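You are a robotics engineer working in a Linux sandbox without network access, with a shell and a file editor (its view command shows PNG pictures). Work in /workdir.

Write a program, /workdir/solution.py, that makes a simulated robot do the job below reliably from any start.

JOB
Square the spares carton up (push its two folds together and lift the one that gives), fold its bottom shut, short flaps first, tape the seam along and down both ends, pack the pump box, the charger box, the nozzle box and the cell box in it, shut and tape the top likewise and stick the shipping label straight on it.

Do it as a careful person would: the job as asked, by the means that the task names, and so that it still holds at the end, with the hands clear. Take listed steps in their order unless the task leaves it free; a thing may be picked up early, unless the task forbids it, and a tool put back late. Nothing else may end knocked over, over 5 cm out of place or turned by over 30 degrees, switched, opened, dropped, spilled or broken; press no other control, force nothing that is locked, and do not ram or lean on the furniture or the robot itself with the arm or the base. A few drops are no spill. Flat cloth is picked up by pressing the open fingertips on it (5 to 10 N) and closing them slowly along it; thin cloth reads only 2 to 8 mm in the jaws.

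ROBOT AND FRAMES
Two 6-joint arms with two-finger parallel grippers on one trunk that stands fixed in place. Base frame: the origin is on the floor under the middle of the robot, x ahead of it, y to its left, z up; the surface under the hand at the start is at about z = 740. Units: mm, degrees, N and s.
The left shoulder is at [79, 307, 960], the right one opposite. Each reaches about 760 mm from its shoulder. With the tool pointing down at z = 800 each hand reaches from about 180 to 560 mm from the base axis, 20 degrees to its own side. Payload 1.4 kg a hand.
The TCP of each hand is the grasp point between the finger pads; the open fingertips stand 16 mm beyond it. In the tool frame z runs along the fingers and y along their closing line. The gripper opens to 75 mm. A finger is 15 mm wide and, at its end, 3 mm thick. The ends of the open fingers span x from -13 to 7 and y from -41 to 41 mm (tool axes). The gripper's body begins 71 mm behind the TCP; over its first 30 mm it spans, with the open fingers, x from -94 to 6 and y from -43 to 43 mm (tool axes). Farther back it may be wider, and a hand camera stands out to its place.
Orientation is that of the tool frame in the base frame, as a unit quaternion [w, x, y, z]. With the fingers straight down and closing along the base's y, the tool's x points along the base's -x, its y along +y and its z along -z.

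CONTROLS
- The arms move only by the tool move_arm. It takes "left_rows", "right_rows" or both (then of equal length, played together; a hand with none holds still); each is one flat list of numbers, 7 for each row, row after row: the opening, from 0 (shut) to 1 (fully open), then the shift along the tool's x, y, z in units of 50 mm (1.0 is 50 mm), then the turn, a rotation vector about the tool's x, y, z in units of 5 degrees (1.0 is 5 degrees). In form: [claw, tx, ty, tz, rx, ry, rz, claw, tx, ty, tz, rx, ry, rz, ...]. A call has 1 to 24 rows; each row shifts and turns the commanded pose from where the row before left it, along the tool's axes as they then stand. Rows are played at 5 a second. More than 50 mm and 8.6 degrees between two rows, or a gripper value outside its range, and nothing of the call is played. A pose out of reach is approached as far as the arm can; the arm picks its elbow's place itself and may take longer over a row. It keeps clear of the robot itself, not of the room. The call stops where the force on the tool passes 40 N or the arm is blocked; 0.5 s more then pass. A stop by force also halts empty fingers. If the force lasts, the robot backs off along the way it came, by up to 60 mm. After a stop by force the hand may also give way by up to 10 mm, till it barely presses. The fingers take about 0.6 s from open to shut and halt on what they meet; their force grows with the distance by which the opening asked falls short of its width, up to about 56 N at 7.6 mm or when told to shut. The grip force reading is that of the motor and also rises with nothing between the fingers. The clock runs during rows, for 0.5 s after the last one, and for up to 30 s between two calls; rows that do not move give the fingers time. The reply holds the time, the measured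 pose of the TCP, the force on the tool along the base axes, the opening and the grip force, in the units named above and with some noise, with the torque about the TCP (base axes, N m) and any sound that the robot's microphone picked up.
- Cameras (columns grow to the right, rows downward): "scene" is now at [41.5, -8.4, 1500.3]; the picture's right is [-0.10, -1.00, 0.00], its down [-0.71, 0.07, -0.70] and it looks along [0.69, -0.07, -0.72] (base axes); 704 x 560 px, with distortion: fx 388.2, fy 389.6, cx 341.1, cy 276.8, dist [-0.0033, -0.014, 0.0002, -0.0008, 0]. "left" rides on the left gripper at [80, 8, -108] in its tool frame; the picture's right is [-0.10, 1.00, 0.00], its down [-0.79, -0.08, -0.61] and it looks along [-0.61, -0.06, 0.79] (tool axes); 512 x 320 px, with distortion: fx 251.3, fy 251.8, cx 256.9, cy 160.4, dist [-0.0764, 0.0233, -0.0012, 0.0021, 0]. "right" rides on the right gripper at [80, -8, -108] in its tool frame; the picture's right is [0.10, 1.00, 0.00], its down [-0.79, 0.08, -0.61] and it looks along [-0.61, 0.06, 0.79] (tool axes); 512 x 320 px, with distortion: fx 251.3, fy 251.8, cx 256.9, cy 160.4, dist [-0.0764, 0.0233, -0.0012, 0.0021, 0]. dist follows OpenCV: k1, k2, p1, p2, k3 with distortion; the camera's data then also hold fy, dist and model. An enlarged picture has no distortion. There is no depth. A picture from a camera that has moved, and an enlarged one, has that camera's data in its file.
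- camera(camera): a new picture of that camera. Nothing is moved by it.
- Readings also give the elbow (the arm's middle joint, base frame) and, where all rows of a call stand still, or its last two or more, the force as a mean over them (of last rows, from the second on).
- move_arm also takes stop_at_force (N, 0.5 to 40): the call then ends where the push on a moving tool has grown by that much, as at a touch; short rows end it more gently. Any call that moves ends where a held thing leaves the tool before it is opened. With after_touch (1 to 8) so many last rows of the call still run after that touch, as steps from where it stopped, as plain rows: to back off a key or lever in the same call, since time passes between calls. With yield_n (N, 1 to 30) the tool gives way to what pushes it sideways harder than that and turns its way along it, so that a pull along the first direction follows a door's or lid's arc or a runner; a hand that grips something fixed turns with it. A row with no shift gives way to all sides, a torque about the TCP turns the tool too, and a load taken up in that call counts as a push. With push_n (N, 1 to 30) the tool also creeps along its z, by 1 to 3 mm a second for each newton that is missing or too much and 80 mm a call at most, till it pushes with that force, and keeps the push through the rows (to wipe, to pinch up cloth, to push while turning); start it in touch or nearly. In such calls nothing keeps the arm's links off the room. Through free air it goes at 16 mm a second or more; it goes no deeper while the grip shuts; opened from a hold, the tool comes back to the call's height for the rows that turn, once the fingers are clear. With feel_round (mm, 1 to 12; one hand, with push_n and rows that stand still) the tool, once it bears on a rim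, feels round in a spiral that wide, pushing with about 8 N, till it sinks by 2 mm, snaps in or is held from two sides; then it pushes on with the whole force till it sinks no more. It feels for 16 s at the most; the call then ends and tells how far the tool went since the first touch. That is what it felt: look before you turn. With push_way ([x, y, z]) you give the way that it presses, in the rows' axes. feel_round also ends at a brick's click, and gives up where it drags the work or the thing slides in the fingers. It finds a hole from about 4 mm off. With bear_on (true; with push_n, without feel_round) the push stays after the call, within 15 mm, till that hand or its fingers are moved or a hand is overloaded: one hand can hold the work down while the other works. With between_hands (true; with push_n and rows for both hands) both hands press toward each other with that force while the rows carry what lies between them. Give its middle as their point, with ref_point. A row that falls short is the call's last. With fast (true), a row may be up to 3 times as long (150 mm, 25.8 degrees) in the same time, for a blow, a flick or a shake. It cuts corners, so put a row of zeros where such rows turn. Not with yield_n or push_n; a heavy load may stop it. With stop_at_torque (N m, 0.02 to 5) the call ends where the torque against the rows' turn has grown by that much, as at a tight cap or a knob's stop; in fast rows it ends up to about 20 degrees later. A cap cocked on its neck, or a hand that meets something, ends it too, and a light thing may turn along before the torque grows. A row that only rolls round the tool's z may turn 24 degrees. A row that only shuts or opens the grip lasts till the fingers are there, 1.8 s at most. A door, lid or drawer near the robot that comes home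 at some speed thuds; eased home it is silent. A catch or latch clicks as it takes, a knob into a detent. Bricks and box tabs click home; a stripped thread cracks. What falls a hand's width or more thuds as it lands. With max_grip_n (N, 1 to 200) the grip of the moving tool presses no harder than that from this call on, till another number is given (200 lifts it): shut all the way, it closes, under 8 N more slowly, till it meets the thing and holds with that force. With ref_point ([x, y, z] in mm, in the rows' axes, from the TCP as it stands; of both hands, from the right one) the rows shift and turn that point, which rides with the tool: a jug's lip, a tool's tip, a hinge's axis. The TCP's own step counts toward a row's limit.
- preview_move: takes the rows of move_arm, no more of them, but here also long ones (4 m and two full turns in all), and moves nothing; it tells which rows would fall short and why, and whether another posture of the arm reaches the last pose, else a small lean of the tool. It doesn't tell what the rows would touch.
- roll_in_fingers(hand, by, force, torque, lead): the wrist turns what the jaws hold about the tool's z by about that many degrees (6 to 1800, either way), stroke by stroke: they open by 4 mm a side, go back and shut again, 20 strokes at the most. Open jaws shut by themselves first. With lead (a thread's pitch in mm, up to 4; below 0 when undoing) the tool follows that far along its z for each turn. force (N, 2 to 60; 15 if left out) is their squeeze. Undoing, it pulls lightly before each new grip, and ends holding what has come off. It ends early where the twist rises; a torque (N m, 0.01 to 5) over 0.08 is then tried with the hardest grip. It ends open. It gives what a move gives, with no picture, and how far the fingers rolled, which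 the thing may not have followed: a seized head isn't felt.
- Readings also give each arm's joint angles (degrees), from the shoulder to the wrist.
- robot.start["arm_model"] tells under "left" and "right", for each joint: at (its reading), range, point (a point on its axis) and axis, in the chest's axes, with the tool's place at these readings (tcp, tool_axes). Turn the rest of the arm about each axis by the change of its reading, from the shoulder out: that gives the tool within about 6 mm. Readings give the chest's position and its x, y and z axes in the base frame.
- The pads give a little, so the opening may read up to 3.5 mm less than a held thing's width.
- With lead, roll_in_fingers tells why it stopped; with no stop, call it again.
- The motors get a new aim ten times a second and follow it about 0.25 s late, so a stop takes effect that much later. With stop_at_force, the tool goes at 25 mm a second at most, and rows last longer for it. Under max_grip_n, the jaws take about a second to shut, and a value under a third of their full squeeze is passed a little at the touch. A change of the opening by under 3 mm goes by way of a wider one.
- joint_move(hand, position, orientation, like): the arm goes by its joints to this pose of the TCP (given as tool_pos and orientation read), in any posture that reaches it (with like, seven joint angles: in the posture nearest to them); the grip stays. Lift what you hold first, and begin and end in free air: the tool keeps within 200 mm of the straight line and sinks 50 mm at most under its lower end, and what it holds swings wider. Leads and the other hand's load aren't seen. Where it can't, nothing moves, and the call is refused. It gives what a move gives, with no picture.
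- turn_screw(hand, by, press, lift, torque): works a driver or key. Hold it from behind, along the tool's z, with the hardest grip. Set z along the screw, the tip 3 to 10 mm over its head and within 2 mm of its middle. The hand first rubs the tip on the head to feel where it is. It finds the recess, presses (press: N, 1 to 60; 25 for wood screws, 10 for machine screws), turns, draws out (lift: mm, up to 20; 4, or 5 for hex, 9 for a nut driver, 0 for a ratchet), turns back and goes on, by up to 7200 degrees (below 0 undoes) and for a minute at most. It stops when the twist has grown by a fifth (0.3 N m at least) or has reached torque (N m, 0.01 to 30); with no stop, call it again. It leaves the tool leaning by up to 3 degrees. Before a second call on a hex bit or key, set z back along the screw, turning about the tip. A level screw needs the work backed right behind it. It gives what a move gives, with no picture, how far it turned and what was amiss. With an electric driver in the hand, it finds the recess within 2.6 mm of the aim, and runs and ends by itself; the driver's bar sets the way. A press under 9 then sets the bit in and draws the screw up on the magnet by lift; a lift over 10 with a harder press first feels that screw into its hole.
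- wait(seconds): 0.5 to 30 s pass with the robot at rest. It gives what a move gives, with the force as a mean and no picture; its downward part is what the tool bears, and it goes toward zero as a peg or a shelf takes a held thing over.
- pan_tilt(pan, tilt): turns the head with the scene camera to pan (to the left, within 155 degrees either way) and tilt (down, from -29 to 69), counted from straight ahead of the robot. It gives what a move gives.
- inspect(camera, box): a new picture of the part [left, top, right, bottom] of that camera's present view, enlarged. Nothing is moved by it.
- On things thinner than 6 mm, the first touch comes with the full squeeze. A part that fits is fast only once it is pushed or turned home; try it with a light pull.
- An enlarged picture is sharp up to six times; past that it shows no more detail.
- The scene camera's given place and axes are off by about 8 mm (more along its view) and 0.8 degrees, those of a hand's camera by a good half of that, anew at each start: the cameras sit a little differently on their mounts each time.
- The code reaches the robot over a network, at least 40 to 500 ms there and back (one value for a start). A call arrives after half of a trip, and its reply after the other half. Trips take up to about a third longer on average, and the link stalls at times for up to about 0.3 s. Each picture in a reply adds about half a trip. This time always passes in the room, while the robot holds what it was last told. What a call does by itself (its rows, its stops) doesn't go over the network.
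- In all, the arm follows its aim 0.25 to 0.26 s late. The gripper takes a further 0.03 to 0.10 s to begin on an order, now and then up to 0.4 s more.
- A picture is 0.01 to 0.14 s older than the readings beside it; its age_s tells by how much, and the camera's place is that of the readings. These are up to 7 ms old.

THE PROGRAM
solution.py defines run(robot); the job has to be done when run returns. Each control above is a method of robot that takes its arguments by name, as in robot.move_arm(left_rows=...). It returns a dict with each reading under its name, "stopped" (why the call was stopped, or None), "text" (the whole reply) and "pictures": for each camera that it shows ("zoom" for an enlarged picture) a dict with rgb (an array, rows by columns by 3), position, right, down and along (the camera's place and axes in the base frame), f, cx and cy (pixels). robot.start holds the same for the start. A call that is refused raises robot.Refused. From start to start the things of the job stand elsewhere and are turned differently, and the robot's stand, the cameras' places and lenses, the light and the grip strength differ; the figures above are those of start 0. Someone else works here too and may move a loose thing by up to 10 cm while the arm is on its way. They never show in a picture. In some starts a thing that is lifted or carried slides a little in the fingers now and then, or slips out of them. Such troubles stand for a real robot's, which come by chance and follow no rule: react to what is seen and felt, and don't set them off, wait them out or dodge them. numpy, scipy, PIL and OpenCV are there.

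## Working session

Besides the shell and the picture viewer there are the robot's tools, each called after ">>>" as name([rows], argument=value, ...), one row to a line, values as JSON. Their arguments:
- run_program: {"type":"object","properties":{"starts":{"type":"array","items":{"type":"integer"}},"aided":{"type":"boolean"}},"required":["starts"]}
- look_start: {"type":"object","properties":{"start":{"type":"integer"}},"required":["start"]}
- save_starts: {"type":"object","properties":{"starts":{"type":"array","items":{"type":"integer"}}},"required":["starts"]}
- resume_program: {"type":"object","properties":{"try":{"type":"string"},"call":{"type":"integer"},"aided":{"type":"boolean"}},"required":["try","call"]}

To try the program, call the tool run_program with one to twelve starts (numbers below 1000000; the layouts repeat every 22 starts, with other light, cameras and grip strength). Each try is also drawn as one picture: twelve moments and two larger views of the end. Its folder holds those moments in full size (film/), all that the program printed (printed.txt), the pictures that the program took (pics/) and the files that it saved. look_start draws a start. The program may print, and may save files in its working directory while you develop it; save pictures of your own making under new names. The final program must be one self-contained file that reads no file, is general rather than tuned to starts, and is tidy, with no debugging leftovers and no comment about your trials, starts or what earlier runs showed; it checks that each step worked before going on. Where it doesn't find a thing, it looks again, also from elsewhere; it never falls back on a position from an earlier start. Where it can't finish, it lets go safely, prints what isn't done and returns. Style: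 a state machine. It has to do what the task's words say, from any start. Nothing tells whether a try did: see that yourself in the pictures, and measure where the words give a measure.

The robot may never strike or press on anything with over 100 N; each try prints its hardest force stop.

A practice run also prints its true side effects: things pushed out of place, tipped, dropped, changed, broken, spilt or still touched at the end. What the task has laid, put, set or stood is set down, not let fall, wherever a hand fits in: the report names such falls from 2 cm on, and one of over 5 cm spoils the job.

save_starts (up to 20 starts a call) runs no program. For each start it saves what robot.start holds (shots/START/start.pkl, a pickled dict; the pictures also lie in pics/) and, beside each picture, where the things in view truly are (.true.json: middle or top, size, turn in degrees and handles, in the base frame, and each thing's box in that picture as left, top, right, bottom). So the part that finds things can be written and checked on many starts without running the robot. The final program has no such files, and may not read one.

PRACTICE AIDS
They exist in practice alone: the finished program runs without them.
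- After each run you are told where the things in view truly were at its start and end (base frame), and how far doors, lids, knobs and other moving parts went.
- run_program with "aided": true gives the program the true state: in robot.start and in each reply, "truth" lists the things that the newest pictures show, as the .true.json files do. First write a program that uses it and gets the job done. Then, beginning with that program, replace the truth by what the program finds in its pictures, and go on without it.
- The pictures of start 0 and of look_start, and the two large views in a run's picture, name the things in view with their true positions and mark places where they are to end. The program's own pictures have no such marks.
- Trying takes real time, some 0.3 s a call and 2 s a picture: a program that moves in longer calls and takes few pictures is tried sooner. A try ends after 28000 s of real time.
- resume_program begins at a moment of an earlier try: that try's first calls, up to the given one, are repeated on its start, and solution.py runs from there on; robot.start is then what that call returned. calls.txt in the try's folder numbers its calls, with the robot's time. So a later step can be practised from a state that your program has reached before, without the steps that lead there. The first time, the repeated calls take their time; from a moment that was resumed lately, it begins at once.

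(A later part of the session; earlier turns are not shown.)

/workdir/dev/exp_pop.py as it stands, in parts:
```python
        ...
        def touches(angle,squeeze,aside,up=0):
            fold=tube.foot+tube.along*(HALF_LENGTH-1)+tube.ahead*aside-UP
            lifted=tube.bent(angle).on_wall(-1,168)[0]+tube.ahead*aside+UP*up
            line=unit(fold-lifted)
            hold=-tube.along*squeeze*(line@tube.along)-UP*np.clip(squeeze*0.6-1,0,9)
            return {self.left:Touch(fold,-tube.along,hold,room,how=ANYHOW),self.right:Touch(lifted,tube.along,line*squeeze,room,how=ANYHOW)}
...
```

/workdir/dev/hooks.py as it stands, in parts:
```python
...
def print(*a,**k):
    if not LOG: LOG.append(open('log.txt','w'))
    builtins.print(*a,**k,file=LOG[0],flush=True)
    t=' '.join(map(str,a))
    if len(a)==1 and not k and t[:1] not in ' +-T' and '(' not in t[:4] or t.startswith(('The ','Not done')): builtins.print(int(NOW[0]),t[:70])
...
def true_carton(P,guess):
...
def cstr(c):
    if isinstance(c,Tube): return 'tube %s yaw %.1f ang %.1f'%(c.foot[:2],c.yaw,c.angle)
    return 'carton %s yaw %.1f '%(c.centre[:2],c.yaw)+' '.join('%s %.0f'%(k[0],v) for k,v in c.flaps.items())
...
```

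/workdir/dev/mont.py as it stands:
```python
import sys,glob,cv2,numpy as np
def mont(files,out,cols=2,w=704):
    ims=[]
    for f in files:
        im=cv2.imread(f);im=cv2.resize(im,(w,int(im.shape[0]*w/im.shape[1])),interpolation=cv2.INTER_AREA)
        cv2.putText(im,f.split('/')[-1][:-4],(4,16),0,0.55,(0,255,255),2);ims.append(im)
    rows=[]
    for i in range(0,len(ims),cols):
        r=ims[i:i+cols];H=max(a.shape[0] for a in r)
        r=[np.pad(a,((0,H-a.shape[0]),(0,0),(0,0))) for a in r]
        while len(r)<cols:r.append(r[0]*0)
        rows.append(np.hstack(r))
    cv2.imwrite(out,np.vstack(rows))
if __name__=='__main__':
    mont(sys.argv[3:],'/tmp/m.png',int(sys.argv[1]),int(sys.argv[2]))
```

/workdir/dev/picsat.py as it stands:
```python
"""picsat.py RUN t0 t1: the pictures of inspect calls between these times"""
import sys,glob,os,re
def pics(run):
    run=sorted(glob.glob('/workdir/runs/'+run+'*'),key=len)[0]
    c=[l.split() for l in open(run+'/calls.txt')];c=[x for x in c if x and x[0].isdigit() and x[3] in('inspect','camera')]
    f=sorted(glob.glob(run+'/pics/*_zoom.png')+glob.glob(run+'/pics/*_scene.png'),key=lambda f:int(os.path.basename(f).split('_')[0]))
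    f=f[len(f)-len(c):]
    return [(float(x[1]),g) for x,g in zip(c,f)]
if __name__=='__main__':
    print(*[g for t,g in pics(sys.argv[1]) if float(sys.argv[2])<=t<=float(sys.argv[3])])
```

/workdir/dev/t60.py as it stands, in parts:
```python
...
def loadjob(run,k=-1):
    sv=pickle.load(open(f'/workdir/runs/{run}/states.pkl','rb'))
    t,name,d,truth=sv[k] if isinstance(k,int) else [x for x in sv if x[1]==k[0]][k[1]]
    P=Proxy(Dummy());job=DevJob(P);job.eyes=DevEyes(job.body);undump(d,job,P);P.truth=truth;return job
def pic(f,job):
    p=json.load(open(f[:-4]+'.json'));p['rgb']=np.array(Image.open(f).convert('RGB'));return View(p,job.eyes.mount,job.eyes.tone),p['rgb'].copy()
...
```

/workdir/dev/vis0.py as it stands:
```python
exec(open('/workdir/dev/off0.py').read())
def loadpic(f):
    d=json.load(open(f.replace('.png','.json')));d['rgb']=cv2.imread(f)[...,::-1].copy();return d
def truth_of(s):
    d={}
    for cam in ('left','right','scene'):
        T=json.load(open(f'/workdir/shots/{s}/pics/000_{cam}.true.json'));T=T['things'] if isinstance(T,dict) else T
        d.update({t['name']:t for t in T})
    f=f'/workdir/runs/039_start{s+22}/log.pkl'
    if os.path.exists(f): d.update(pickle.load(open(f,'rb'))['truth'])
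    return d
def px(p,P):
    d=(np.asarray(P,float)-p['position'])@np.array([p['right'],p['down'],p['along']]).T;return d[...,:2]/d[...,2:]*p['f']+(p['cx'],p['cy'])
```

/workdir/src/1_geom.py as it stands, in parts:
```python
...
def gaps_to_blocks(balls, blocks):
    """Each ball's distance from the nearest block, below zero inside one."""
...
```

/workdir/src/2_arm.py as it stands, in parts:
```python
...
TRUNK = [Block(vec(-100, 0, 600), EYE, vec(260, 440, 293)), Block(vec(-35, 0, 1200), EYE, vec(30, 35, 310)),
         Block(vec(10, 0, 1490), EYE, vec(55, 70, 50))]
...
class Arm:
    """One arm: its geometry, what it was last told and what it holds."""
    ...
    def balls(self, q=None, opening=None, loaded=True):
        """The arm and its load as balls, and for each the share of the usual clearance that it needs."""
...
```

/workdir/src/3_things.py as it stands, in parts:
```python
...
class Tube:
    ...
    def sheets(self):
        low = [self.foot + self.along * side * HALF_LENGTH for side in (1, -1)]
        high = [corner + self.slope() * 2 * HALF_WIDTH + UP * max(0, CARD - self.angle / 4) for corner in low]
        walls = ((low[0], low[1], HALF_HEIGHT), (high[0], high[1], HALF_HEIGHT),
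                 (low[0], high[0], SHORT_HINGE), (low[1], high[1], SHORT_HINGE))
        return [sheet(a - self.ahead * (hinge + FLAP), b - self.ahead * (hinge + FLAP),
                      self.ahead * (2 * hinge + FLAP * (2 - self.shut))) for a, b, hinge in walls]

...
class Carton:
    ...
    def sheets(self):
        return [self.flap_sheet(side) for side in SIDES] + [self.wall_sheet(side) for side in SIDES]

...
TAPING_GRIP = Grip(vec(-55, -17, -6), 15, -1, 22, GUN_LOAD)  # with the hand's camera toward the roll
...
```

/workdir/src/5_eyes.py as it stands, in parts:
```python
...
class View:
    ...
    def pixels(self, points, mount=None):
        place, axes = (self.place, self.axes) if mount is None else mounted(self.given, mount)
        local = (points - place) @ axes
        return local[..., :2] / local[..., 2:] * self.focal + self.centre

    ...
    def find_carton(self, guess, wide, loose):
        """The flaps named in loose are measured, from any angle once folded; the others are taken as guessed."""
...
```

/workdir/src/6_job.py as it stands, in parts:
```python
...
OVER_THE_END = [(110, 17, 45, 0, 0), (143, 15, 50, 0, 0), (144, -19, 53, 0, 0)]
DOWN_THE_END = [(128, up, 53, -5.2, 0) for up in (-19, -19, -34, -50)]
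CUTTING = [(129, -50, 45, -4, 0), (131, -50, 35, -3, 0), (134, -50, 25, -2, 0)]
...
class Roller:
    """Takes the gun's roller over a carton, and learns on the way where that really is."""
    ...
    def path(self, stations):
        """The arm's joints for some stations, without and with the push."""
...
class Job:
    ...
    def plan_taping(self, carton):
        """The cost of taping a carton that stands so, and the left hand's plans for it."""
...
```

```bash
cd /workdir && python dev/picsat.py 104_start334 1448 1456; python dev/picsat.py 104_start334 1748 1756; python dev/picsat.py 104_start338 1950 1990; ls runs/104_start338/film; cat dev/t60.py | head -60; sed -n 1,274p src/2_arm.py
```

```text
/workdir/runs/104_start334/pics/702_zoom.png /workdir/runs/104_start334/pics/703_zoom.png /workdir/runs/104_start334/pics/704_zoom.png
/workdir/runs/104_start334/pics/833_zoom.png /workdir/runs/104_start334/pics/834_zoom.png /workdir/runs/104_start334/pics/835_zoom.png
/workdir/runs/104_start338/pics/1050_zoom.png
00_0s.png
01_46s.png
02_134s.png
03_216s.png
04_351s.png
05_702s.png
06_868s.png
07_1189s.png
08_1473s.png
09_1815s.png
10_2474s.png
11_2629s.png
exec(open('/workdir/dev/t37.py').read().split("\nif __name__")[0])
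from PIL import Image
import json
def loadjob(run,k=-1):
    sv=pickle.load(open(f'/workdir/runs/{run}/states.pkl','rb'))
    t,name,d,truth=sv[k] if isinstance(k,int) else [x for x in sv if x[1]==k[0]][k[1]]
    P=Proxy(Dummy());job=DevJob(P);job.eyes=DevEyes(job.body);undump(d,job,P);P.truth=truth;return job
def pic(f,job):
    p=json.load(open(f[:-4]+'.json'));p['rgb']=np.array(Image.open(f).convert('RGB'));return View(p,job.eyes.mount,job.eyes.tone),p['rgb'].copy()
if __name__=='__main__':
    job=loadjob('080_start103',('pack',1));v,im=pic('/workdir/runs/082_start103/pics/653_zoom.png',job)
    im=cv2.resize(im,None,fx=2,fy=2);im=(255*(im/255.)**.6).astype(np.uint8)
    R=job.right;q=vec(21.6,39,98.7,36.7,89.4,-69.4);place,axes,pts,lines=R.chain(q)
    P=lambda p:tuple((v.pixels(p)*2).astype(int).tolist())
    ax=lines[4]*np.sign(lines[4][0]);print(pts[4],ax,lines[3])
    for d in range(-40,101,20):
        ring=pts[4]+ax*d+28*np.array([turn(ax,a)@lines[3] for a in range(0,360,15)])
        cv2.polylines(im,[(v.pixels(ring)*2).astype(np.int32)],True,(255,255,0) if d else (255,0,0),1);cv2.putText(im,str(d),P(pts[4]+ax*d),0,.5,(0,255,0))
    for s in job.carton.sheets(): cv2.polylines(im,[(v.pixels(s)*2).astype(np.int32)],True,(0,255,255),1)
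    cv2.circle(im,P(pts[3]),6,(255,0,0),-1)
    cv2.imwrite('/tmp/m.png',im[:800,100:1100,::-1])
# ---------------------------------------------------------------------------------------------- the arms

JOINT_LOW = vec(-148, -88, 26, -88, 2, -118)
JOINT_HIGH = vec(173, 118, 175, 88, 178, 118)
JOINT_STIFFNESS = vec(80, 80, 80, 10, 10, 10)  # N m per radian
WRIST_GIVE = 10.5  # how far a push may twist the fourth joint
BLOCKED_AT = 14.3  # where that joint truly stays so far from its aim, the arm counts as blocked
JOINT_TRAVEL = vec(1.0, 0.9, 0.7, 0.5, 0.4, 0.25)  # how much a degree of each joint counts in a route
ARM_DOUBT = vec(5, 5, 4, 0.5, 0.5, 0.8, 0.8, 0.8, 1.8, 1.8, 1.5)  # the usual size of Arm.correct's errors
UPPER_ARM, FOREARM, WRIST, HAND = vec(0, 0, 264), vec(245, 0, 60), vec(74, 0, 0), vec(166.3, 0, -44)
LEVEL = np.array([[0, 0, 1], [0, 1, 0], [-1, 0, 0.0]])  # tool axes with the fingers pointing ahead
FINGERTIP = vec(0, 0, 13.5)
TIP_HALF = vec(6, 3, 0)  # half the size of the shut fingertips
FULL_OPENING = 75.0
FINGER_EDGES = unit([(0, 0.3, -1), (0, -0.3, -1), (-0.97, 0.3, -1), (-0.97, -0.3, -1)])  # from the tip; they are slippery
TRUNK = [Block(vec(-100, 0, 600), EYE, vec(260, 440, 293)), Block(vec(-35, 0, 1200), EYE, vec(30, 35, 310)),
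         Block(vec(10, 0, 1490), EYE, vec(55, 70, 50))]

Load = namedtuple("Load", "balls weight middle width", defaults=(0.0,))  # what a hand holds, in the tool frame
NO_LOAD = Load(np.zeros((0, 4)), 0.0, np.zeros(3))

# One moment of a contact: the fingertip (or the finger named by finger, -1 or 1 along the tool's y) lies
# on point and pushes with force; into is the direction into the surface.
# how tells whether any part of the finger will do, only its tip, or only its tip so square on that it grips.
ANYHOW, BY_TIP, GRIPPING = range(3)
Touch = namedtuple("Touch", "point into force blocks opening finger how", defaults=(0.0, 0, BY_TIP))
Plan = namedtuple("Plan", "free pressing touches cost")  # joint angles without and with the push


def hand_balls(side, opening):
    """The gripper in the tool frame, without the last 14 mm of its fingers."""
    parts = [string_of_balls((-44, 0, -110), (-44, 0, -166), 2, 35),
             string_of_balls((15, 0, -118), (55, 8 * side, -118), 3, 8), [[82, 8 * side, -116, 18]]]
    for x in (-4, -44, -84):
        parts += [string_of_balls((x, -38, z), (x, 38, z), 2, 10) for z in (-68, -91)]
    outline = np.vstack([np.linspace((6, 2), (6, -58), 7), np.linspace((-19, 2), (-90, -58), 9),
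                         np.linspace((-12, -12), (-40, -54), 4)])
    x, z = outline.T
    for y in (-1, 1):
        parts.append(np.column_stack([x, y * (opening / 2 + 3 + (16 - z) * 0.31), z, 0 * z]))
        if opening > 10:
            parts.append(np.column_stack([x, y * opening / 2 + 0 * z, z, 0 * z])[:16:2])
    return np.vstack(parts)


class Arm:
    """One arm: its geometry, what it was last told and what it holds."""

    def __init__(self, name):
        self.name = name
        self.side = 1 if name == "left" else -1
        self.correct(np.zeros(len(ARM_DOUBT)))
        self.told = self.read = None
        self.unsure = True  # whether what it is told is known only roughly
        self.opening = FULL_OPENING
        self.width = FULL_OPENING
        self.load = NO_LOAD

    def correct(self, errors):
        """Takes over how the arm differs from its drawing: its base's shift and tilt, its joints' zeros."""
        self.base = vec(60, 300 * self.side, 960) + errors[:3]
        self.tilt = rotation_of(vec(*errors[3:5], 0))
        self.offsets = errors[5:]

    def chain(self, q):
        """The tool's place and axes, the joints' places and the joints' axes."""
        q = q + self.offsets
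        way = -self.side
        axes = self.tilt @ yawed(way * q[..., 0])
        hinge = axes[..., 1]
        shoulder = self.base + axes @ vec(20, 0, 0)
        axes = axes @ turn(LEFT, q[..., 1])
        elbow = shoulder + axes @ UPPER_ARM
        axes = axes @ turn(LEFT, q[..., 2] - 90)
        wrist = elbow + axes @ FOREARM
        axes = axes @ turn(LEFT, q[..., 3])
        knuckle, swing = wrist + axes @ WRIST, -way * axes[..., 2]
        axes = axes @ yawed(-way * (q[..., 4] - 90)) @ turn(AHEAD, way * q[..., 5])
        points = [self.base + 0 * elbow, shoulder, elbow, wrist, knuckle, knuckle]
        lines = [way * UP + 0 * elbow, hinge, hinge, hinge, swing, way * axes[..., 0]]
        return knuckle + axes @ HAND, axes @ LEVEL, np.stack(points, -2), np.stack(lines, -2)

    def pose(self, q=None):
        return self.chain(self.read if q is None else q)[:2]

    def tip(self, q=None):
        place, axes = self.pose(q)
        return place + axes @ FINGERTIP

    def joints(self, place, axes):
        """Joint angles for poses; for a pose out of reach the elbow comes out straight, past its limit."""
        way = -self.side
        knuckle = (place - axes @ (LEVEL.T @ HAND) - self.base) @ self.tilt
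        swing = np.degrees(np.arctan2(knuckle[..., 1], knuckle[..., 0]))
        rest = yawed(-swing) @ self.tilt.T @ axes @ LEVEL.T
        bend = np.degrees(np.arcsin(np.clip(rest[..., 1, 0], -1, 1)))
        pitch = np.degrees(np.arctan2(-rest[..., 2, 0], rest[..., 0, 0]))
        roll = np.degrees(np.arctan2(-rest[..., 1, 2], rest[..., 1, 1]))
        c, s = cos_sin(pitch)
        out = np.hypot(knuckle[..., 0], knuckle[..., 1]) - 20 - WRIST[0] * c
        high = knuckle[..., 2] + WRIST[0] * s
        span, upper, fore = np.hypot(out, high), UPPER_ARM[2], np.linalg.norm(FOREARM)

        def corner(a, b, opposite):
            return np.degrees(np.arccos(np.clip((a * a + b * b - opposite * opposite) / (2 * a * b), -1, 1)))

        lift = np.degrees(np.arctan2(out, high)) - corner(upper, span, fore)
        elbow = 180 - corner(upper, fore, span) + math.degrees(math.atan2(FOREARM[2], FOREARM[0]))
        q = np.stack([way * swing, lift, elbow, wrap(pitch - lift - elbow + 90), 90 - way * bend, way * roll], -1)
        return q - self.offsets

    @staticmethod
    def play_left(q):
        """Degrees to the nearest joint limit."""
        return np.minimum(q - JOINT_LOW, JOINT_HIGH - q).min(-1)

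    def give(self, q, point, force):
        """How far the soft joints give way when the hand exerts force at point."""
        _, _, points, lines = self.chain(q)
        torque = (np.cross(np.asarray(point)[..., None, :] - points, force) * lines).sum(-1) / 1000
        return np.degrees(torque / JOINT_STIFFNESS)

    def wrist_room(self, give, most=WRIST_GIVE):
        """How far the fourth joint may give way in the direction of give."""
        return np.clip(BLOCKED_AT - 1 + np.sign(give[..., 3]) * self.offsets[3], 4, most)

    def bearing(self, q):
        """What has to be told for the arm to stand at q with its load."""
        place, axes = self.pose(q)
        return q + self.give(q, place + axes @ self.load.middle, UP * self.load.weight)

    def push(self, point):
        """The force exerted at point, reckoned from how far the joints have given way."""
        weight = 1 / vec(0.4, 0.4, 0.4, 0.06, 0.06, 0.06) * np.radians(JOINT_STIFFNESS)
        each = np.column_stack([self.give(self.read, point, force) * weight for force in EYE])
        return np.linalg.lstsq(each, (self.told - self.bearing(self.read)) * weight, rcond=None)[0]

    def balls(self, q=None, opening=None, loaded=True):
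        """The arm and its load as balls, and for each the share of the usual clearance that it needs."""
        place, axes, points, lines = self.chain(self.read if q is None else q)
        hand = hand_balls(self.side, self.width if opening is None else opening)
        elbow, wrist, knuckle = (points[..., k, :] for k in (2, 3, 4))
        outward, upward = lines[..., 3, :] * self.side, lines[..., 4, :] * self.side  # the wrist's motors stand out so
        balls = np.concatenate([placed(np.vstack([hand, self.load.balls]) if loaded else hand, place, axes),
                                string_of_balls(knuckle + upward * 46, knuckle + upward * 72, 2, 31),
                                string_of_balls(knuckle, wrist + outward * 32, 2, 35),
                                string_of_balls(wrist, elbow + np.cross(wrist - elbow, lines[..., 3, :]) / 6, 6, 42)], -2)
        need = np.ones(balls.shape[-2])
        need[:len(hand)] = np.minimum(1, 0.1 + (16 - hand[:, 2]) / 100)
        return balls, need

    def clearance(self, q, blocks, others=None, opening=None):
        """Distance from the blocks and, less a wider berth, from the other arm's balls."""
        balls, need = self.balls(q, opening)
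        gap = (gaps_to_blocks(balls, list(blocks) + TRUNK) / need).min(-1)
        if others is not None:
            gap = np.minimum(gap, (gaps_to_balls(balls, others) / need).min(-1) - 15)
        return gap

    def berth(self, q, blocks, others):
        """Like clearance, but the plain distance of any part, the fingertips too."""
        tips = string_of_balls(FINGERTIP - LEFT * self.width / 2, FINGERTIP + LEFT * self.width / 2, 2, 5)
        balls = np.concatenate([self.balls(q)[0], placed(tips, *self.pose(q))], -2)
        return np.minimum(gaps_to_blocks(balls, list(blocks) + TRUNK), gaps_to_balls(balls, others) - 15).min(-1)

    def any_axes(self, near):
        """A spread of the tool orientations that this arm can take near a point."""
        bend, pitch, roll = np.array(list(itertools.product(range(-77, 78, 11), range(-10, 111, 10),
                                                            range(-110, 111, 20)))).T
        return yawed(heading(near - self.base)) @ turn(LEFT, pitch) @ yawed(bend) @ turn(AHEAD, roll) @ LEVEL

    def cost(self, free, pressing, blocks, others=None, opening=None, wanted=True):
        """How tight each of some postures is: well under 1 is roomy, 5 is touching or at a joint's limit."""
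        play = np.minimum(self.play_left(free), self.play_left(pressing))
        cost = np.full(play.shape, 1e6)
        able = (play > 0) & wanted
        if able.any():
            gap = self.clearance(free[able], blocks, others, opening)
            twist = (pressing - free)[able]
            cost[able] = (np.exp(np.minimum((11 - gap) / 7, 12)) + np.exp((5 - play[able]) / 4)
                          + (twist ** 2).sum(-1) / 2000 + np.clip(np.abs(twist[..., 3]) - self.wrist_room(twist) + 1, 0, 10) / 2.5)
        return cost

    def touching(self, touch, axes):
        """Joint angles, without and with the push, for a touch made with the tool turned to axes."""
        tip = touch.point - touch.into * (np.abs(touch.into @ axes) @ TIP_HALF)[..., None]
        free = self.joints(tip - axes @ (FINGERTIP + vec(0, touch.finger * touch.opening / 2, 0)), axes)
        return free, free + self.give(free, tip, touch.force)

    def plan(self, touches, choices=None, others=None, swivel=24):
        """The roomiest run of tool orientations for a run of touches.

        choices holds the orientations allowed (one array, or one for each touch, matched by index), others
        the other arm's balls at each touch; the choice changes by swivel degrees a touch at the most.
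        """
        if choices is None:
            choices = self.any_axes(touches[len(touches) // 2].point)
        if np.ndim(choices) == 3:
            choices = [choices] * len(touches)
        flat = choices[0].reshape(-1, 9)
        total, came_from, postures = None, [], []
        for k, touch in enumerate(touches):
            postures.append(self.touching(touch, choices[k]))
            cost = np.zeros(len(choices[k]))
            if touch.how != ANYHOW:
                rake = np.degrees(np.arcsin((-touch.into @ choices[k] @ FINGER_EDGES.T).min(-1)))
                cost += np.exp((10 - rake) / 6)
            if touch.how == GRIPPING:
                slant = np.degrees(np.arccos(choices[k][..., 2] @ touch.into * 0.9999))
                cost += np.exp(np.minimum(slant - 33, 50) / 5)
            cost += self.cost(*postures[-1], touch.blocks, None if others is None else others[k], touch.opening,
                              cost < 8)
            if total is not None:
                best = np.argsort(total)[:300]
                apart = np.degrees(np.arccos(np.clip((flat @ flat[best].T - 1) / 2, -1, 1)))
                ways = total[best] + np.where(apart <= swivel + 0.5, 0.15 * (apart / 20) ** 2, 1e6)
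                came_from.append(best[ways.argmin(1)])
                cost = cost + ways.min(1)
            total = cost
        picks = [int(total.argmin())]
        for back in reversed(came_from):
            picks.insert(0, back[picks[0]])
        return Plan(*(np.array([postures[k][part][i] for k, i in enumerate(picks)]) for part in (0, 1)),
                    touches, float(total.min()) / len(touches))

    def shifted(self, q, shift):
        place, axes = self.pose(q)
        return self.joints(place + shift, axes)

    def nudged(self, q, shift):
        """Like shifted for a short way, but with the wrist kept still."""
        place, _, points, lines = self.chain(q)
        rates = np.cross(lines[:3], place - points[:3]).T
        return q + np.append(np.degrees(np.linalg.solve(rates, shift)), np.zeros(3))

    def route(self, goal, blocks, others):
        """Joint angles that lead from where the arm is to goal, clear of everything; None if there are none."""
        ends = np.array([np.clip(self.read, JOINT_LOW, JOINT_HIGH), goal])
        end_places, end_gaps = self.pose(ends)[0], self.berth(ends, blocks, others)

        def clear(q):
            near = cdist(self.pose(q)[0], end_places) * 0.15 + end_gaps - 1.5
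            return self.berth(q, blocks, others) >= np.minimum(22, near.min(1))

        def leg_clear(a, b):
            return clear(np.linspace(a, b, 2 + int(np.abs((b - a) * JOINT_TRAVEL).max() / 1.5))).all()

        if leg_clear(*ends):
            return ends[1:]
        chance = np.random.default_rng(0)
        for spread in (22, 45):
            between = ends[0] + (ends[1] - ends[0]) * chance.uniform(-0.1, 1.1, (500, 1)).clip(0, 1)
            between = between + chance.normal(0, spread, (500, 6)) * chance.uniform(0.3, 1, (500, 1))
            between = between[self.play_left(between) > 3]
            nodes = np.vstack([ends, between[clear(between)][:160]])
            lengths = cdist(nodes * JOINT_TRAVEL, nodes * JOINT_TRAVEL) + 6
            known = set()
            for _ in range(400):
                before = dijkstra(lengths, indices=0, return_predecessors=True)[1]
                if before[1] < 0:
                    break
                way = [1]
                while way[0]:
                    way.insert(0, before[way[0]])
                for a, b in zip(way, way[1:]):
                    if (a, b) not in known and not leg_clear(nodes[a], nodes[b]):
                        lengths[a, b] = lengths[b, a] = 0
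                        break
                    known.add((a, b))
                else:
                    return nodes[way[1:]]
        return None
```

```bash
cd /workdir && export OMP_NUM_THREADS=1 OPENBLAS_NUM_THREADS=1; cat > /tmp/a.py <<'E'
exec(open('/workdir/dev/t60.py').read().split("\nif __name__=='__main__':\n    job")[0])
job=loadjob('104_start334',('pack',0))
ims=[]
for f,st in (('703',('pack',0)),('834',('pack',3))):
    job=loadjob('104_start334',st)
    v,im=pic(f'/workdir/runs/104_start334/pics/{f}_zoom.png',job)
    g=job.carton
    c,sure=v.find_carton(g,False,())
    builtins.print(cstr(g),g.skew,'->',cstr(c),c.skew,sure)
    t=true_carton(job.body.robot,g);builtins.print('true',cstr(t))
    im=(255*(im/255.)**.7).astype(np.uint8)
    for s in c.sheets(): cv2.polylines(im,[(v.pixels(s)).astype(np.int32)],True,(0,255,255),1)
    ims.append(im)
cv2.imwrite('/tmp/m.png',np.hstack(ims)[:,:,::-1])
E
python /tmp/a.py
```

```text
carton [ 339.5 -180. ] yaw 2.0 l 0 r 0 f 0 n 0 0.0 -> carton [ 352.6 -180.9] yaw -8.4 l 0 r 0 f 0 n 0 11.32702800343088 0.8161865877783936
true carton [ 336.4 -179.5] yaw 3.0 l -0 r 0 f 1 n 0
carton [ 367.  -178.8] yaw -12.1 l 0 r 0 f 0 n 0 12.0 -> carton [ 381.5 -179.5] yaw -15.3 l 0 r 0 f 0 n 0 12.0 0.8472804411406389
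true carton [ 365.5 -175.9] yaw -4.0 l 0 r 0 f -1 n 0
```

View /tmp/m.png

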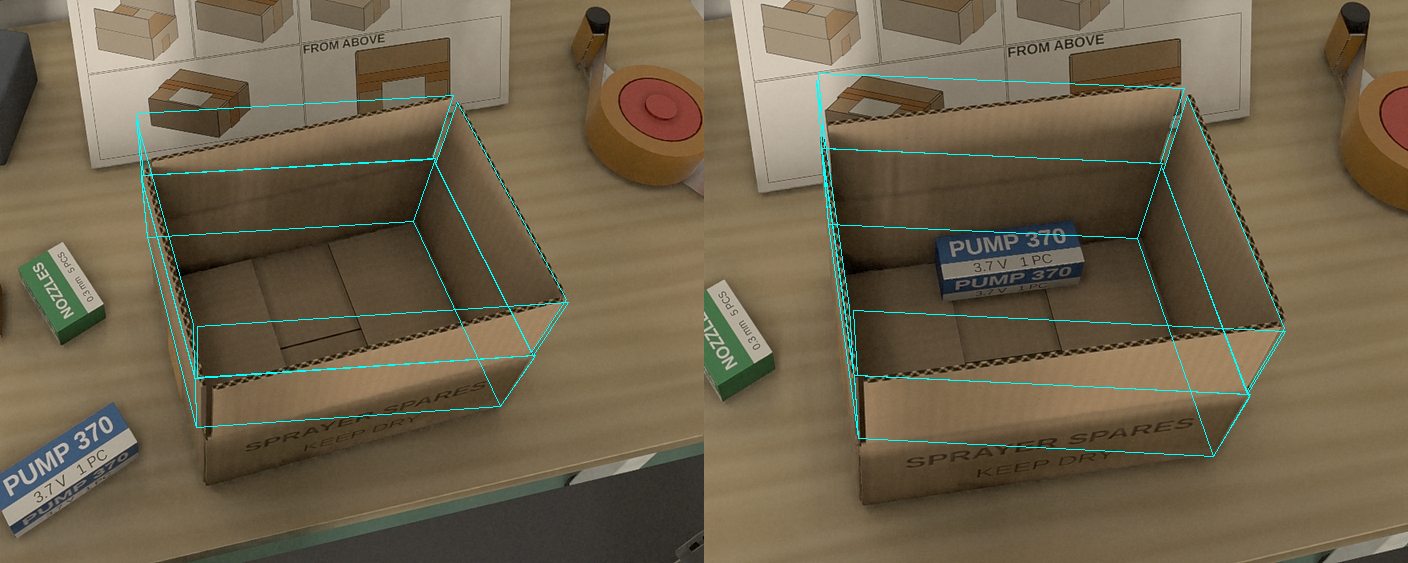

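```bash
cd /workdir && cat dev/t37.py | head -40; grep -l "see_" dev/*.py; ls runs/*/see_* | wc -l; ls -d runs/*/ | while read d; do n=$(ls $d | grep -c see_); [ $n -gt 0 ] && echo -n "$d:$n "; done; echo; python dev/mont.py 2 700 runs/104_start338/pics/1050_zoom.png runs/104_start338/film/10_2474s.png runs/104_start338/film/11_2629s.png runs/104_start349/film/11*.png
```

```text
exec(open('/workdir/dev/vis0.py').read())
exec(open('/workdir/dev/hooks.py').read())
class Dummy:
    def __init__(s): s.start={n+'_joint angles':[0]*7 for n in('left','right')}|{n+'_grip_width':0 for n in('left','right')};s.Refused=Exception
def load(run,k=-1):
    run=glob.glob('/workdir/runs/'+run+'*')[0];P=Proxy(Dummy());job=DevJob(P);job.eyes=DevEyes(job.body)
    S=pickle.load(open(run+'/states.pkl','rb'));t,name,d,truth=S[k];undump(d,job,P);P.truth=truth;return run,job
def zooms(run): return [loadpic(f)|dict(file=f) for f in sorted(glob.glob(run+'/pics/*zoom.png'))]
if __name__=='__main__':
    run,job=load(sys.argv[1]);Z=[z for z in zooms(run)];out=[];E=job.eyes
    for arm,q,given,ray,on in E.sightings:
        p,R=Arm(arm.name).pose(q);tip=p+R@FINGERTIP
        z=min((z for z in Z if z['f']>1500),key=lambda z:np.linalg.norm(px(z,tip)-(352,280)))
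        v=View(z,E.mount,E.tone);pix=ray*v.focal+v.centre;im=z['rgb'].copy();p,R=arm.pose(q)
        cv2.polylines(im,[cv2.convexHull((v.pixels(p+FINGER_CONE@R.T)*16).astype(np.int32))],True,(255,255,0),1,cv2.LINE_AA,4)
        cv2.circle(im,pix.astype(int).tolist(),2,(255,0,0),-1);u,w=pix.astype(int);out.append(cv2.getRectSubPix(im,(170,170),(int(u),int(w))))
        print(arm.name[0],on*1,q.round(),tip.round(),((v.pixels(p+R@FINGERTIP)-pix)/v.scale(p)),'%.1f'%v.scale(p))
    out+=[out[0]*0]*(-len(out)%6);cv2.imwrite('/tmp/m.png',np.vstack([np.hstack(out[i:i+6]) for i in range(0,len(out),6)])[...,::-1])
dev/hooks.py
dev/t41.py
1493
runs/063_start18/:3 runs/064_start18/:18 runs/065_start0/:4 runs/065_start18/:3 runs/065_start6/:3 runs/065_start9/:4 runs/066_start18/:3 runs/067_start18/:1 runs/068_start18/:5 runs/069_start18/:17 runs/070_start18/:8 runs/071_start18/:2 runs/072_start18/:6 runs/073_start0/:10 runs/073_start10/:9 runs/073_start2/:8 runs/073_start6/:11 runs/076_start0/:3 runs/077_start10/:25 runs/077_start2/:12 runs/077_start6/:21 runs/079_start6/:1 runs/080_start10/:25 runs/080_start100/:6 runs/080_start101/:26 runs/080_start102/:11 runs/080_start103/:23 runs/080_start2/:29 runs/080_start21/:24 runs/080_start6/:24 runs/083_start102/:2 runs/084_start102/:2 runs/085_start0/:23 runs/085_start1/:11 runs/085_start100/:43 runs/085_start101/:41 runs/085_start102/:41 runs/085_start103/:40 runs/085_start3/:40 runs/085_start4/:11 runs/085_start5/:39 runs/085_start6/:30 runs/086_start1/:1 runs/087_start1/:2 runs/088_start0/:41 runs/088_start10/:4 runs/088_start2/:48 runs/088_start3/:41 runs/088_start4/:9 runs/088_start5/:9 runs/088_start6/:40 runs/088_start7/:4 runs/088_start8/:10 runs/088_start9/:9 runs/089_start9/:2 runs/090_start9/:3 runs/091_start9/:1 runs/092_start10/:40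 runs/092_start11/:43 runs/092_start14/:39 runs/092_start17/:40 runs/092_start21/:43 runs/092_start4/:10 runs/092_start5/:9 runs/092_start7/:40 runs/092_start8/:18 runs/092_start9/:8 runs/093_start8/:1 runs/094_start8/:1 runs/095_start1/:40 runs/095_start16/:45 runs/095_start18/:40 runs/095_start19/:17 runs/095_start20/:46 runs/095_start4/:47 runs/095_start5/:42 runs/095_start8/:6 runs/095_start9/:12 runs/096_start9/:3 runs/097_start19/:1 runs/099_start19/:8 runs/100_start19/:2 
```

View /tmp/m.png

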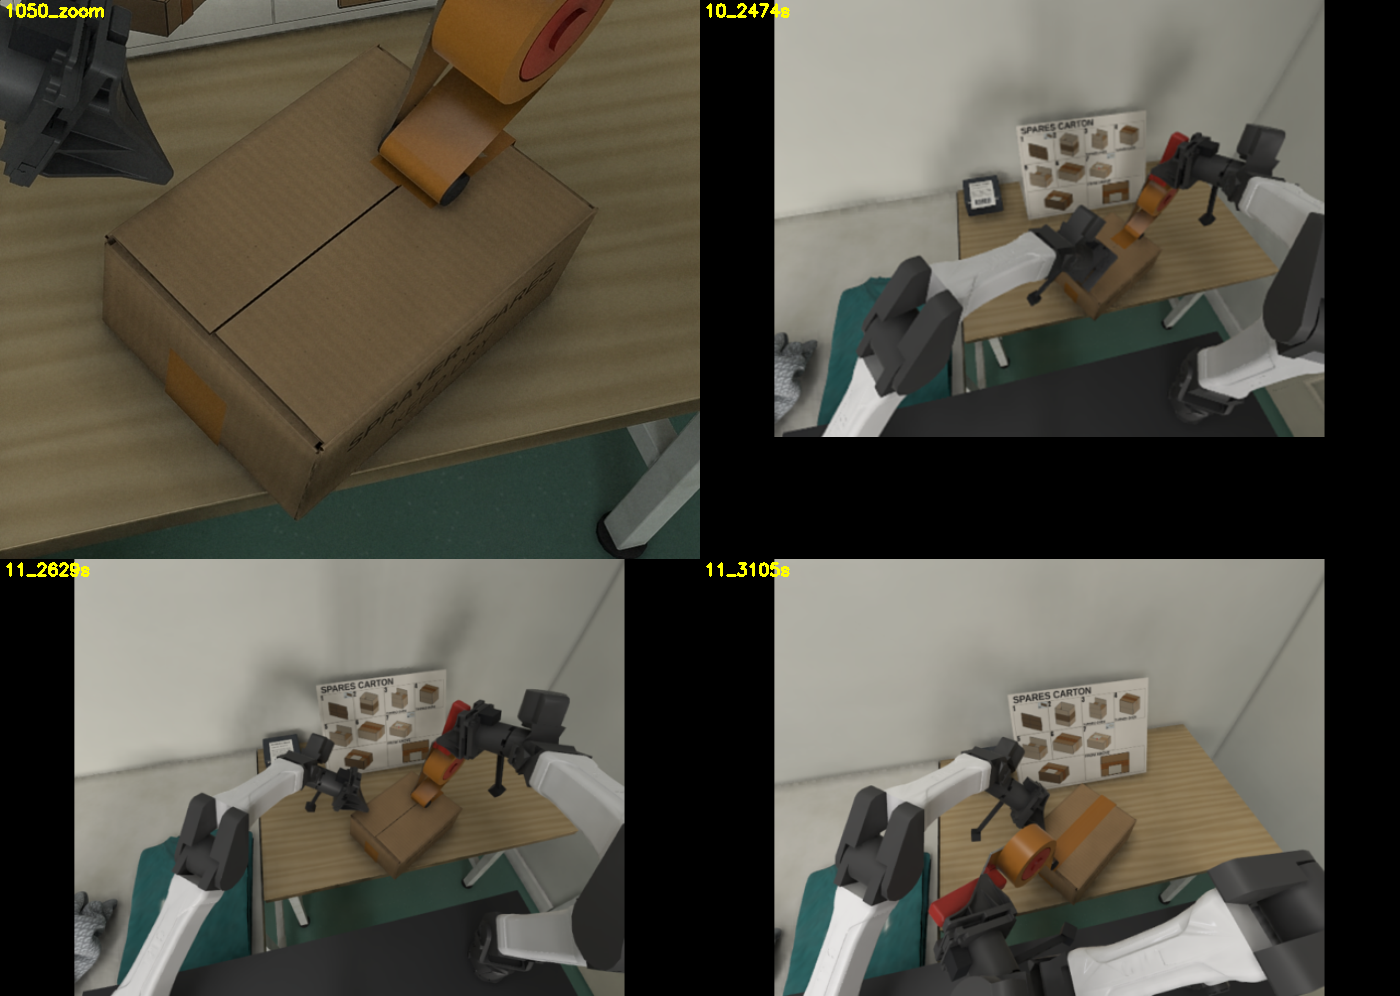

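```bash
cd /workdir && export OMP_NUM_THREADS=1 OPENBLAS_NUM_THREADS=1; cat dev/t41.py | head -30; cat > /tmp/a.py <<'E'
exec(open('/workdir/dev/t60.py').read().split("\nif __name__=='__main__':\n    job")[0])
P=builtins.print
for run,k in(('104_start338',0),('104_start338',1),('104_start349',0),('104_start349',1),('104_start330',1),('104_start331',1)):
    job=loadjob(run,('tape',k))
    c=job.carton;cost,steps=job.plan_taping(c)
    p=steps['anchor'];P(run,k,cstr(c),'cost %.2f'%cost,'anchor',p.free[0],'give',p.pressing[0]-p.free[0],'off',job.left.offsets, (p.touches[0].point-c.top)@c.axes)
    R=job.right;R.load=TAPING_GRIP.load
    st=OVER_THE_END+DOWN_THE_END+CUTTING
    free,pr=Roller(job.body,c).path(st)
    for s,q,q2 in list(zip(st,free,pr))[1:7]:
        A=Arm('right');b,need=A.balls(q2,22,False);g=gaps_to_blocks(b,TRUNK);i=g.argmin()
        b2,_=R.balls(q,22,False);g2=gaps_to_blocks(b2,TRUNK)
        P('   ',s,q,'gap told %.0f ball %d/%d'%(g[i],i,len(g)),b[i],'real %.0f'%g2.min(), 'off',R.offsets if s==st[1] else '')
E
python /tmp/a.py; grep -n "19[5-6][0-9]\.[0-9] s" runs/104_start338/calls.txt | cut -c1-150; grep -h "robot's body" runs/*/log.txt | cut -c1-160 | sort | uniq -c | sort -rn | head; grep -c "robot's body" runs/*/log.txt | grep -v ":0"
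```

```text
exec(open('/workdir/dev/t37.py').read().split("if __name__")[0])
S=[];TH=[]
for r in('063','064'):
    run,job=load(r,4 if r=='064' else -1);Z=zooms(run)[:130];E=job.eyes;T=job.body.robot.truth
    for arm,q,given,ray,on in E.sightings:
        p,R=Arm(arm.name).pose(q);tip=p+R@FINGERTIP
        z=min((z for z in Z if z['f']>1500),key=lambda z:np.linalg.norm(px(z,tip)-(352,280)))
        v=View(z,np.zeros(6),E.tone);pix,sure=v.find_fingertip(p,R)
        if sure>.8 and np.linalg.norm(pix-v.pixels(tip))/v.scale(tip)<25: S.append((arm.name,q,given,(pix-v.centre)/v.focal,on and tip[2]<760,r))
for n in BOX_SIZES:
    c=vec(*T[n+' box']['centre']);z=min((z for z in Z[:40] if z['f']>1300),key=lambda z:np.linalg.norm(px(z,c)-(352,280)));v=View(z,E.mount,E.tone);TH.append((v,v.find_box(n)[0].centre,c))
for f in sorted(glob.glob(run+'/see_*.pkl')):
    g,c,truth,mount,tone,z,clear=pickle.load(open(f,'rb'));c=undump(c,job,None)
    if isinstance(c,Carton) and c.stilts:
        t=true_carton(type('P',(),dict(truth=truth))(),c);v=View(z,mount,tone)
        for k in(-120,120): TH.append((v,c.centre+c.along*k,t.centre+t.along*k))
pickle.dump((S,[(v.given,(v.pixels(a)-v.centre)/v.focal,b) for v,a,b in TH]),open('/tmp/cal18.pkl','wb'))
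104_start338 0 carton [ 411.1 -271.3] yaw 30.1 l 93 r 97 f 53 n 51 cost 1.18 anchor [38.9 57.9 39.  51.3 51.1 18.5] give [-0.1  6.7  4.2  9.1 10.2 -3. ] off [-0.6 -0.1 -0.1 -0.5 -1.8 -1.1] [73.  96.8  0. ]
    (143, 15, 50, 0, 0) [ 75.5 -19.2 130.4  -2.5 144.2 -34.9] gap told 95 ball 76/84 [ 123.6  -54.6 1153.1   35. ] real 89 off [ 0.3  0.3  0.3 -1.2  1.7 -0.8]
    (144, -19, 53, 0, 0) [ 77.3 -14.4 137.5 -14.4 146.6 -37.5] gap told 88 ball 76/84 [ 117.7  -44.1 1108.6   35. ] real 82 off 
    (128, -19, 53, -5.2, 0) [ 74.8 -17.3 139.9 -15.  144.2 -38.8] gap told 102 ball 76/84 [ 129.7  -62.5 1098.1   35. ] real 92 off 
    (128, -19, 53, -5.2, 0) [ 74.8 -17.3 139.9 -15.  144.2 -38.8] gap told 102 ball 76/84 [ 129.7  -62.5 1098.1   35. ] real 92 off 
    (128, -34, 53, -5.2, 0) [ 74.9 -15.8 142.5 -19.1 144.2 -38.8] gap told 102 ball 76/84 [ 129.5  -62.6 1082.7   35. ] real 92 off 
    (128, -50, 53, -5.2, 0) [ 74.9 -13.8 145.1 -23.7 144.3 -38.8] gap told 102 ball 76/84 [ 129.4  -62.7 1066.4   35. ] real 92 off 
104_start338 1 carton [ 410.8 -275.6] yaw 26.6 l 92 r 92 f 53 n 48 cost 1.33 anchor [ 38.1  67.   45.6  36.3  27.2 -49.9] give [-0.2  7.   4.2  8.8 11.9  0.1] off [-0.6 -0.1 -0.1 -0.5 -1.8 -1.1] [66.  81.7  0. ]
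    (143, 15, 50, 0, 0) [ 73.5  -7.8 142.2 -24.9 145.7 -34. ] gap told 83 ball 5/84 [ 199.7 -128.2  986.1   18. ] real 81 off [ 0.3  0.3  0.3 -1.2  1.7 -0.8]
    (144, -19, 53, 0, 0) [ 75.1   1.9 145.9 -38.3 147.9 -36.6] gap told 47 ball 5/84 [ 196.5 -121.   947.3   18. ] real 44 off 
    (128, -19, 53, -5.2, 0) [ 72.9  -0.4 148.7 -40.  145.7 -38. ] gap told 56 ball 5/84 [ 199.2 -161.1  956.1   18. ] real 48 off 
    (128, -19, 53, -5.2, 0) [ 72.9  -0.4 148.7 -40.  145.7 -38. ] gap told 56 ball 5/84 [ 199.2 -161.1  956.1   18. ] real 48 off 
    (128, -34, 53, -5.2, 0) [ 72.9   3.  150.1 -44.9 145.8 -38. ] gap told 44 ball 5/84 [ 199.  -161.5  941.1   18. ] real 37 off 
    (128, -50, 53, -5.2, 0) [ 72.9   7.1 151.4 -50.2 145.8 -38. ] gap told 32 ball 5/84 [ 198.7 -161.9  925.2   18. ] real 27 off 
104_start349 0 carton [ 382.  -201.3] yaw 34.9 l 92 r 93 f 51 n 53 cost 0.90 anchor [ 36.9  43.7  63.6  44.   37.7 -25.6] give [-0.   6.   4.   7.6 11.  -1.5] off [ 0.3  0.2  0.2  1.5  0.2 -2. ] [54.  72.9  0. ]
    (143, 15, 50, 0, 0) [ 93.   -9.1 119.7  -5.5 158.9 -24.8] gap told 14 ball 76/84 [  44.2   -0.4 1171.5   35. ] real 41 off [-0.3  0.6  0.7  9.1 -1.5 -2.3]
    (144, -19, 53, 0, 0) [ 94.2  -4.5 125.9 -16.1 160.6 -27.3] gap told 7 ball 76/84 [  37.4   10.2 1127.    35. ] real 35 off 
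    (128, -19, 53, -5.2, 0) [ 92.6  -7.6 129.2 -18.  159.1 -29.1] gap told 23 ball 76/84 [  52.6   -6.4 1114.    35. ] real 44 off 
    (128, -19, 53, -5.2, 0) [ 92.6  -7.6 129.2 -18.  159.1 -29.1] gap told 23 ball 76/84 [  52.6   -6.4 1114.    35. ] real 44 off 
    (128, -34, 53, -5.2, 0) [ 92.6  -6.3 131.7 -21.8 159.1 -29.1] gap told 23 ball 76/84 [  52.6   -6.3 1098.5   35. ] real 44 off 
    (128, -50, 53, -5.2, 0) [ 92.6  -4.6 134.2 -26.  159.1 -29.1] gap told 23 ball 76/84 [  52.6   -6.3 1082.1   35. ] real 44 off 
104_start349 1 carton [ 372.7 -200.7] yaw 37.1 l 93 r 95 f 52 n 53 cost 3.18 anchor [39.2 62.5 44.7 59.6 53.1 16.9] give [-0.   6.1  3.4  2.4 11.2 -2.8] off [ 0.3  0.2  0.2  1.5  0.2 -2. ] [54.  71.9  0. ]
    (143, 15, 50, 0, 0) [ 96.4  -4.9 135.9 -24.6 160.  -23.4] gap told -3 ball 76/84 [  27.5   -9.1 1086.7   35. ] real 25 off [-0.3  0.6  0.7  9.1 -1.5 -2.3]
    (144, -19, 53, 0, 0) [ 97.5   3.9 139.2 -36.4 161.7 -25.7] gap told -10 ball 76/84 [  20.2    1.2 1041.9   35. ] real 18 off 
    (128, -19, 53, -5.2, 0) [ 95.9   1.2 142.8 -39.2 160.2 -27.8] gap told 6 ball 76/84 [  36.1  -17.3 1027.2   35. ] real 28 off 
    (128, -19, 53, -5.2, 0) [ 95.9   1.2 142.8 -39.2 160.2 -27.8] gap told 6 ball 76/84 [  36.1  -17.3 1027.2   35. ] real 28 off 
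    (128, -34, 53, -5.2, 0) [ 95.9   4.2 144.3 -43.6 160.2 -27.8] gap told 6 ball 76/84 [  36.1  -17.5 1011.9   35. ] real 21 off 
    (128, -50, 53, -5.2, 0) [ 95.9   7.7 145.7 -48.5 160.2 -27.8] gap told 6 ball 76/84 [ 36.1 -17.7 995.6  35. ] real 5 off 
104_start330 1 carton [ 446.8 -270.7] yaw 32.6 l 91 r 96 f 53 n 49 cost 1.38 anchor [ 37.3  70.9  36.8  36.4  27.9 -51.7] give [-0.1  7.1  4.2  9.  11.8  0.1] off [-0.8  0.5  0.2  2.8 -2.2  1. ] [66.  77.5  0. ]
    (143, 15, 50, 0, 0) [ 68.7 -11.6 147.  -30.2 135.9 -38.5] gap told 92 ball 5/84 [ 222.5 -145.   983.4   18. ] real 90 off [ 0.7  0.7  0.2 -1.3  1.5 -1.3]
    (144, -19, 53, 0, 0) [ 70.8  -1.1 151.2 -45.  138.5 -41.2] gap told 60 ball 5/84 [ 218.8 -138.1  944.6   18. ] real 57 off 
    (128, -19, 53, -5.2, 0) [ 67.9  -3.1 153.4 -46.1 135.8 -42.3] gap told 68 ball 5/84 [ 223.2 -176.1  952.    18. ] real 63 off 
    (128, -19, 53, -5.2, 0) [ 67.9  -3.1 153.4 -46.1 135.8 -42.3] gap told 68 ball 5/84 [ 223.2 -176.1  952.    18. ] real 63 off 
    (128, -34, 53, -5.2, 0) [ 68.    0.8 154.9 -51.5 135.8 -42.3] gap told 59 ball 5/84 [ 223.  -176.3  937.    18. ] real 54 off 
    (128, -50, 53, -5.2, 0) [ 68.    5.5 156.1 -57.4 135.8 -42.2] gap told 51 ball 5/84 [ 222.8 -176.6  921.1   18. ] real 47 off 
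104_start331 1 carton [ 389.8 -151.9] yaw 29.4 l 87 r 97 f 49 n 50 cost 2.70 anchor [ 27.7  48.3  77.7  42.2  28.1 -56.9] give [-0.2  5.7  3.5  4.5 13.8 -0.6] off [ 0.2  0.1 -0.6 -3.1 -0.9 -1.9] [66.  80.5  0. ]
    (143, 15, 50, 0, 0) [ 84.6  13.  117.4 -16.9 153.9 -27.3] gap told 48 ball 79/84 [  85.   -37.5 1134.2   42. ] real 51 off [-0.2  0.6  0.3  0.2  0.6 -0.8]
    (144, -19, 53, 0, 0) [ 85.6  20.2 119.5 -26.1 155.5 -30. ] gap told 40 ball 5/84 [157.4  -4.9 951.   18. ] real 36 off 
    (128, -19, 53, -5.2, 0) [ 84.3  17.9 123.3 -28.8 154.3 -31.3] gap told 49 ball 5/84 [167.6 -46.4 960.   18. ] real 37 off 
    (128, -19, 53, -5.2, 0) [ 84.3  17.9 123.3 -28.8 154.3 -31.3] gap told 49 ball 5/84 [167.6 -46.4 960.   18. ] real 37 off 
    (128, -34, 53, -5.2, 0) [ 84.3  20.1 124.5 -32.2 154.3 -31.3] gap told 34 ball 5/84 [167.3 -46.7 944.8  18. ] real 23 off 
    (128, -50, 53, -5.2, 0) [ 84.3  22.7 125.5 -35.8 154.3 -31.3] gap told 18 ball 5/84 [167.1 -47.  928.7  18. ] real 7 off 
982:982 1950.8 s move_arm
983:983 1953.5 s move_arm
984:984 1953.6 s inspect
985:985 1955.9 s move_arm
986:986 1960.8 s move_arm
987:987 1961.6 s joint_move
988:988 1962.4 s joint_move
989:989 1966.5 s move_arm
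990:990 1967.4 s joint_move
991:991 1968.4 s joint_move
992:992 1969.2 s joint_move
      5   !! right hand out of reach, approached as far as the arm can: row 1 (row 1: the arm would meet the robot's body; short by 4.0 mm and 0.0 degrees)
      4   !! right hand out of reach, approached as far as the arm can: row 1 (row 1: the arm would meet the robot's body; short by 6.0 mm and 0.0 degrees)
      2   !! right hand out of reach, approached as far as the arm can: row 2 (row 2: the arm would meet the robot's body; short by 8.0 mm and 0.0 degrees)
      2   !! right hand out of reach, approached as far as the arm can: row 2 (row 2: the arm would meet the robot's body; short by 4.0 mm and 0.0 degrees)
      2   !! right hand out of reach, approached as far as the arm can: row 1 (row 1: the arm would meet the robot's body; short by 8.0 mm and 1.0 degrees)
      2   !! right hand out of reach, approached as far as the arm can: row 1 (row 1: the arm would meet the robot's body; short by 7.0 mm and 3.0 degrees)
      2   !! right hand out of reach, approached as far as the arm can: row 1 (row 1: the arm would meet the robot's body; short by 5.0 mm and 0.0 degrees)
      2   !! right hand out of reach, approached as far as the arm can: row 1 (row 1: the arm would meet the robot's body; short by 10.0 mm and 2.0 degrees)
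      1   !! right hand out of reach, approached as far as the arm can: row 6 (row 6: the arm would meet the robot's body; short by 8.0 mm and 1.0 degrees)
      1   !! right hand out of reach, approached as far as the arm can: row 5 (row 5: the arm would meet the robot's body; short by 6.0 mm and 0.0 degrees)
runs/085_start4/log.txt:1
runs/088_start8/log.txt:2
runs/104_start349/log.txt:33
```

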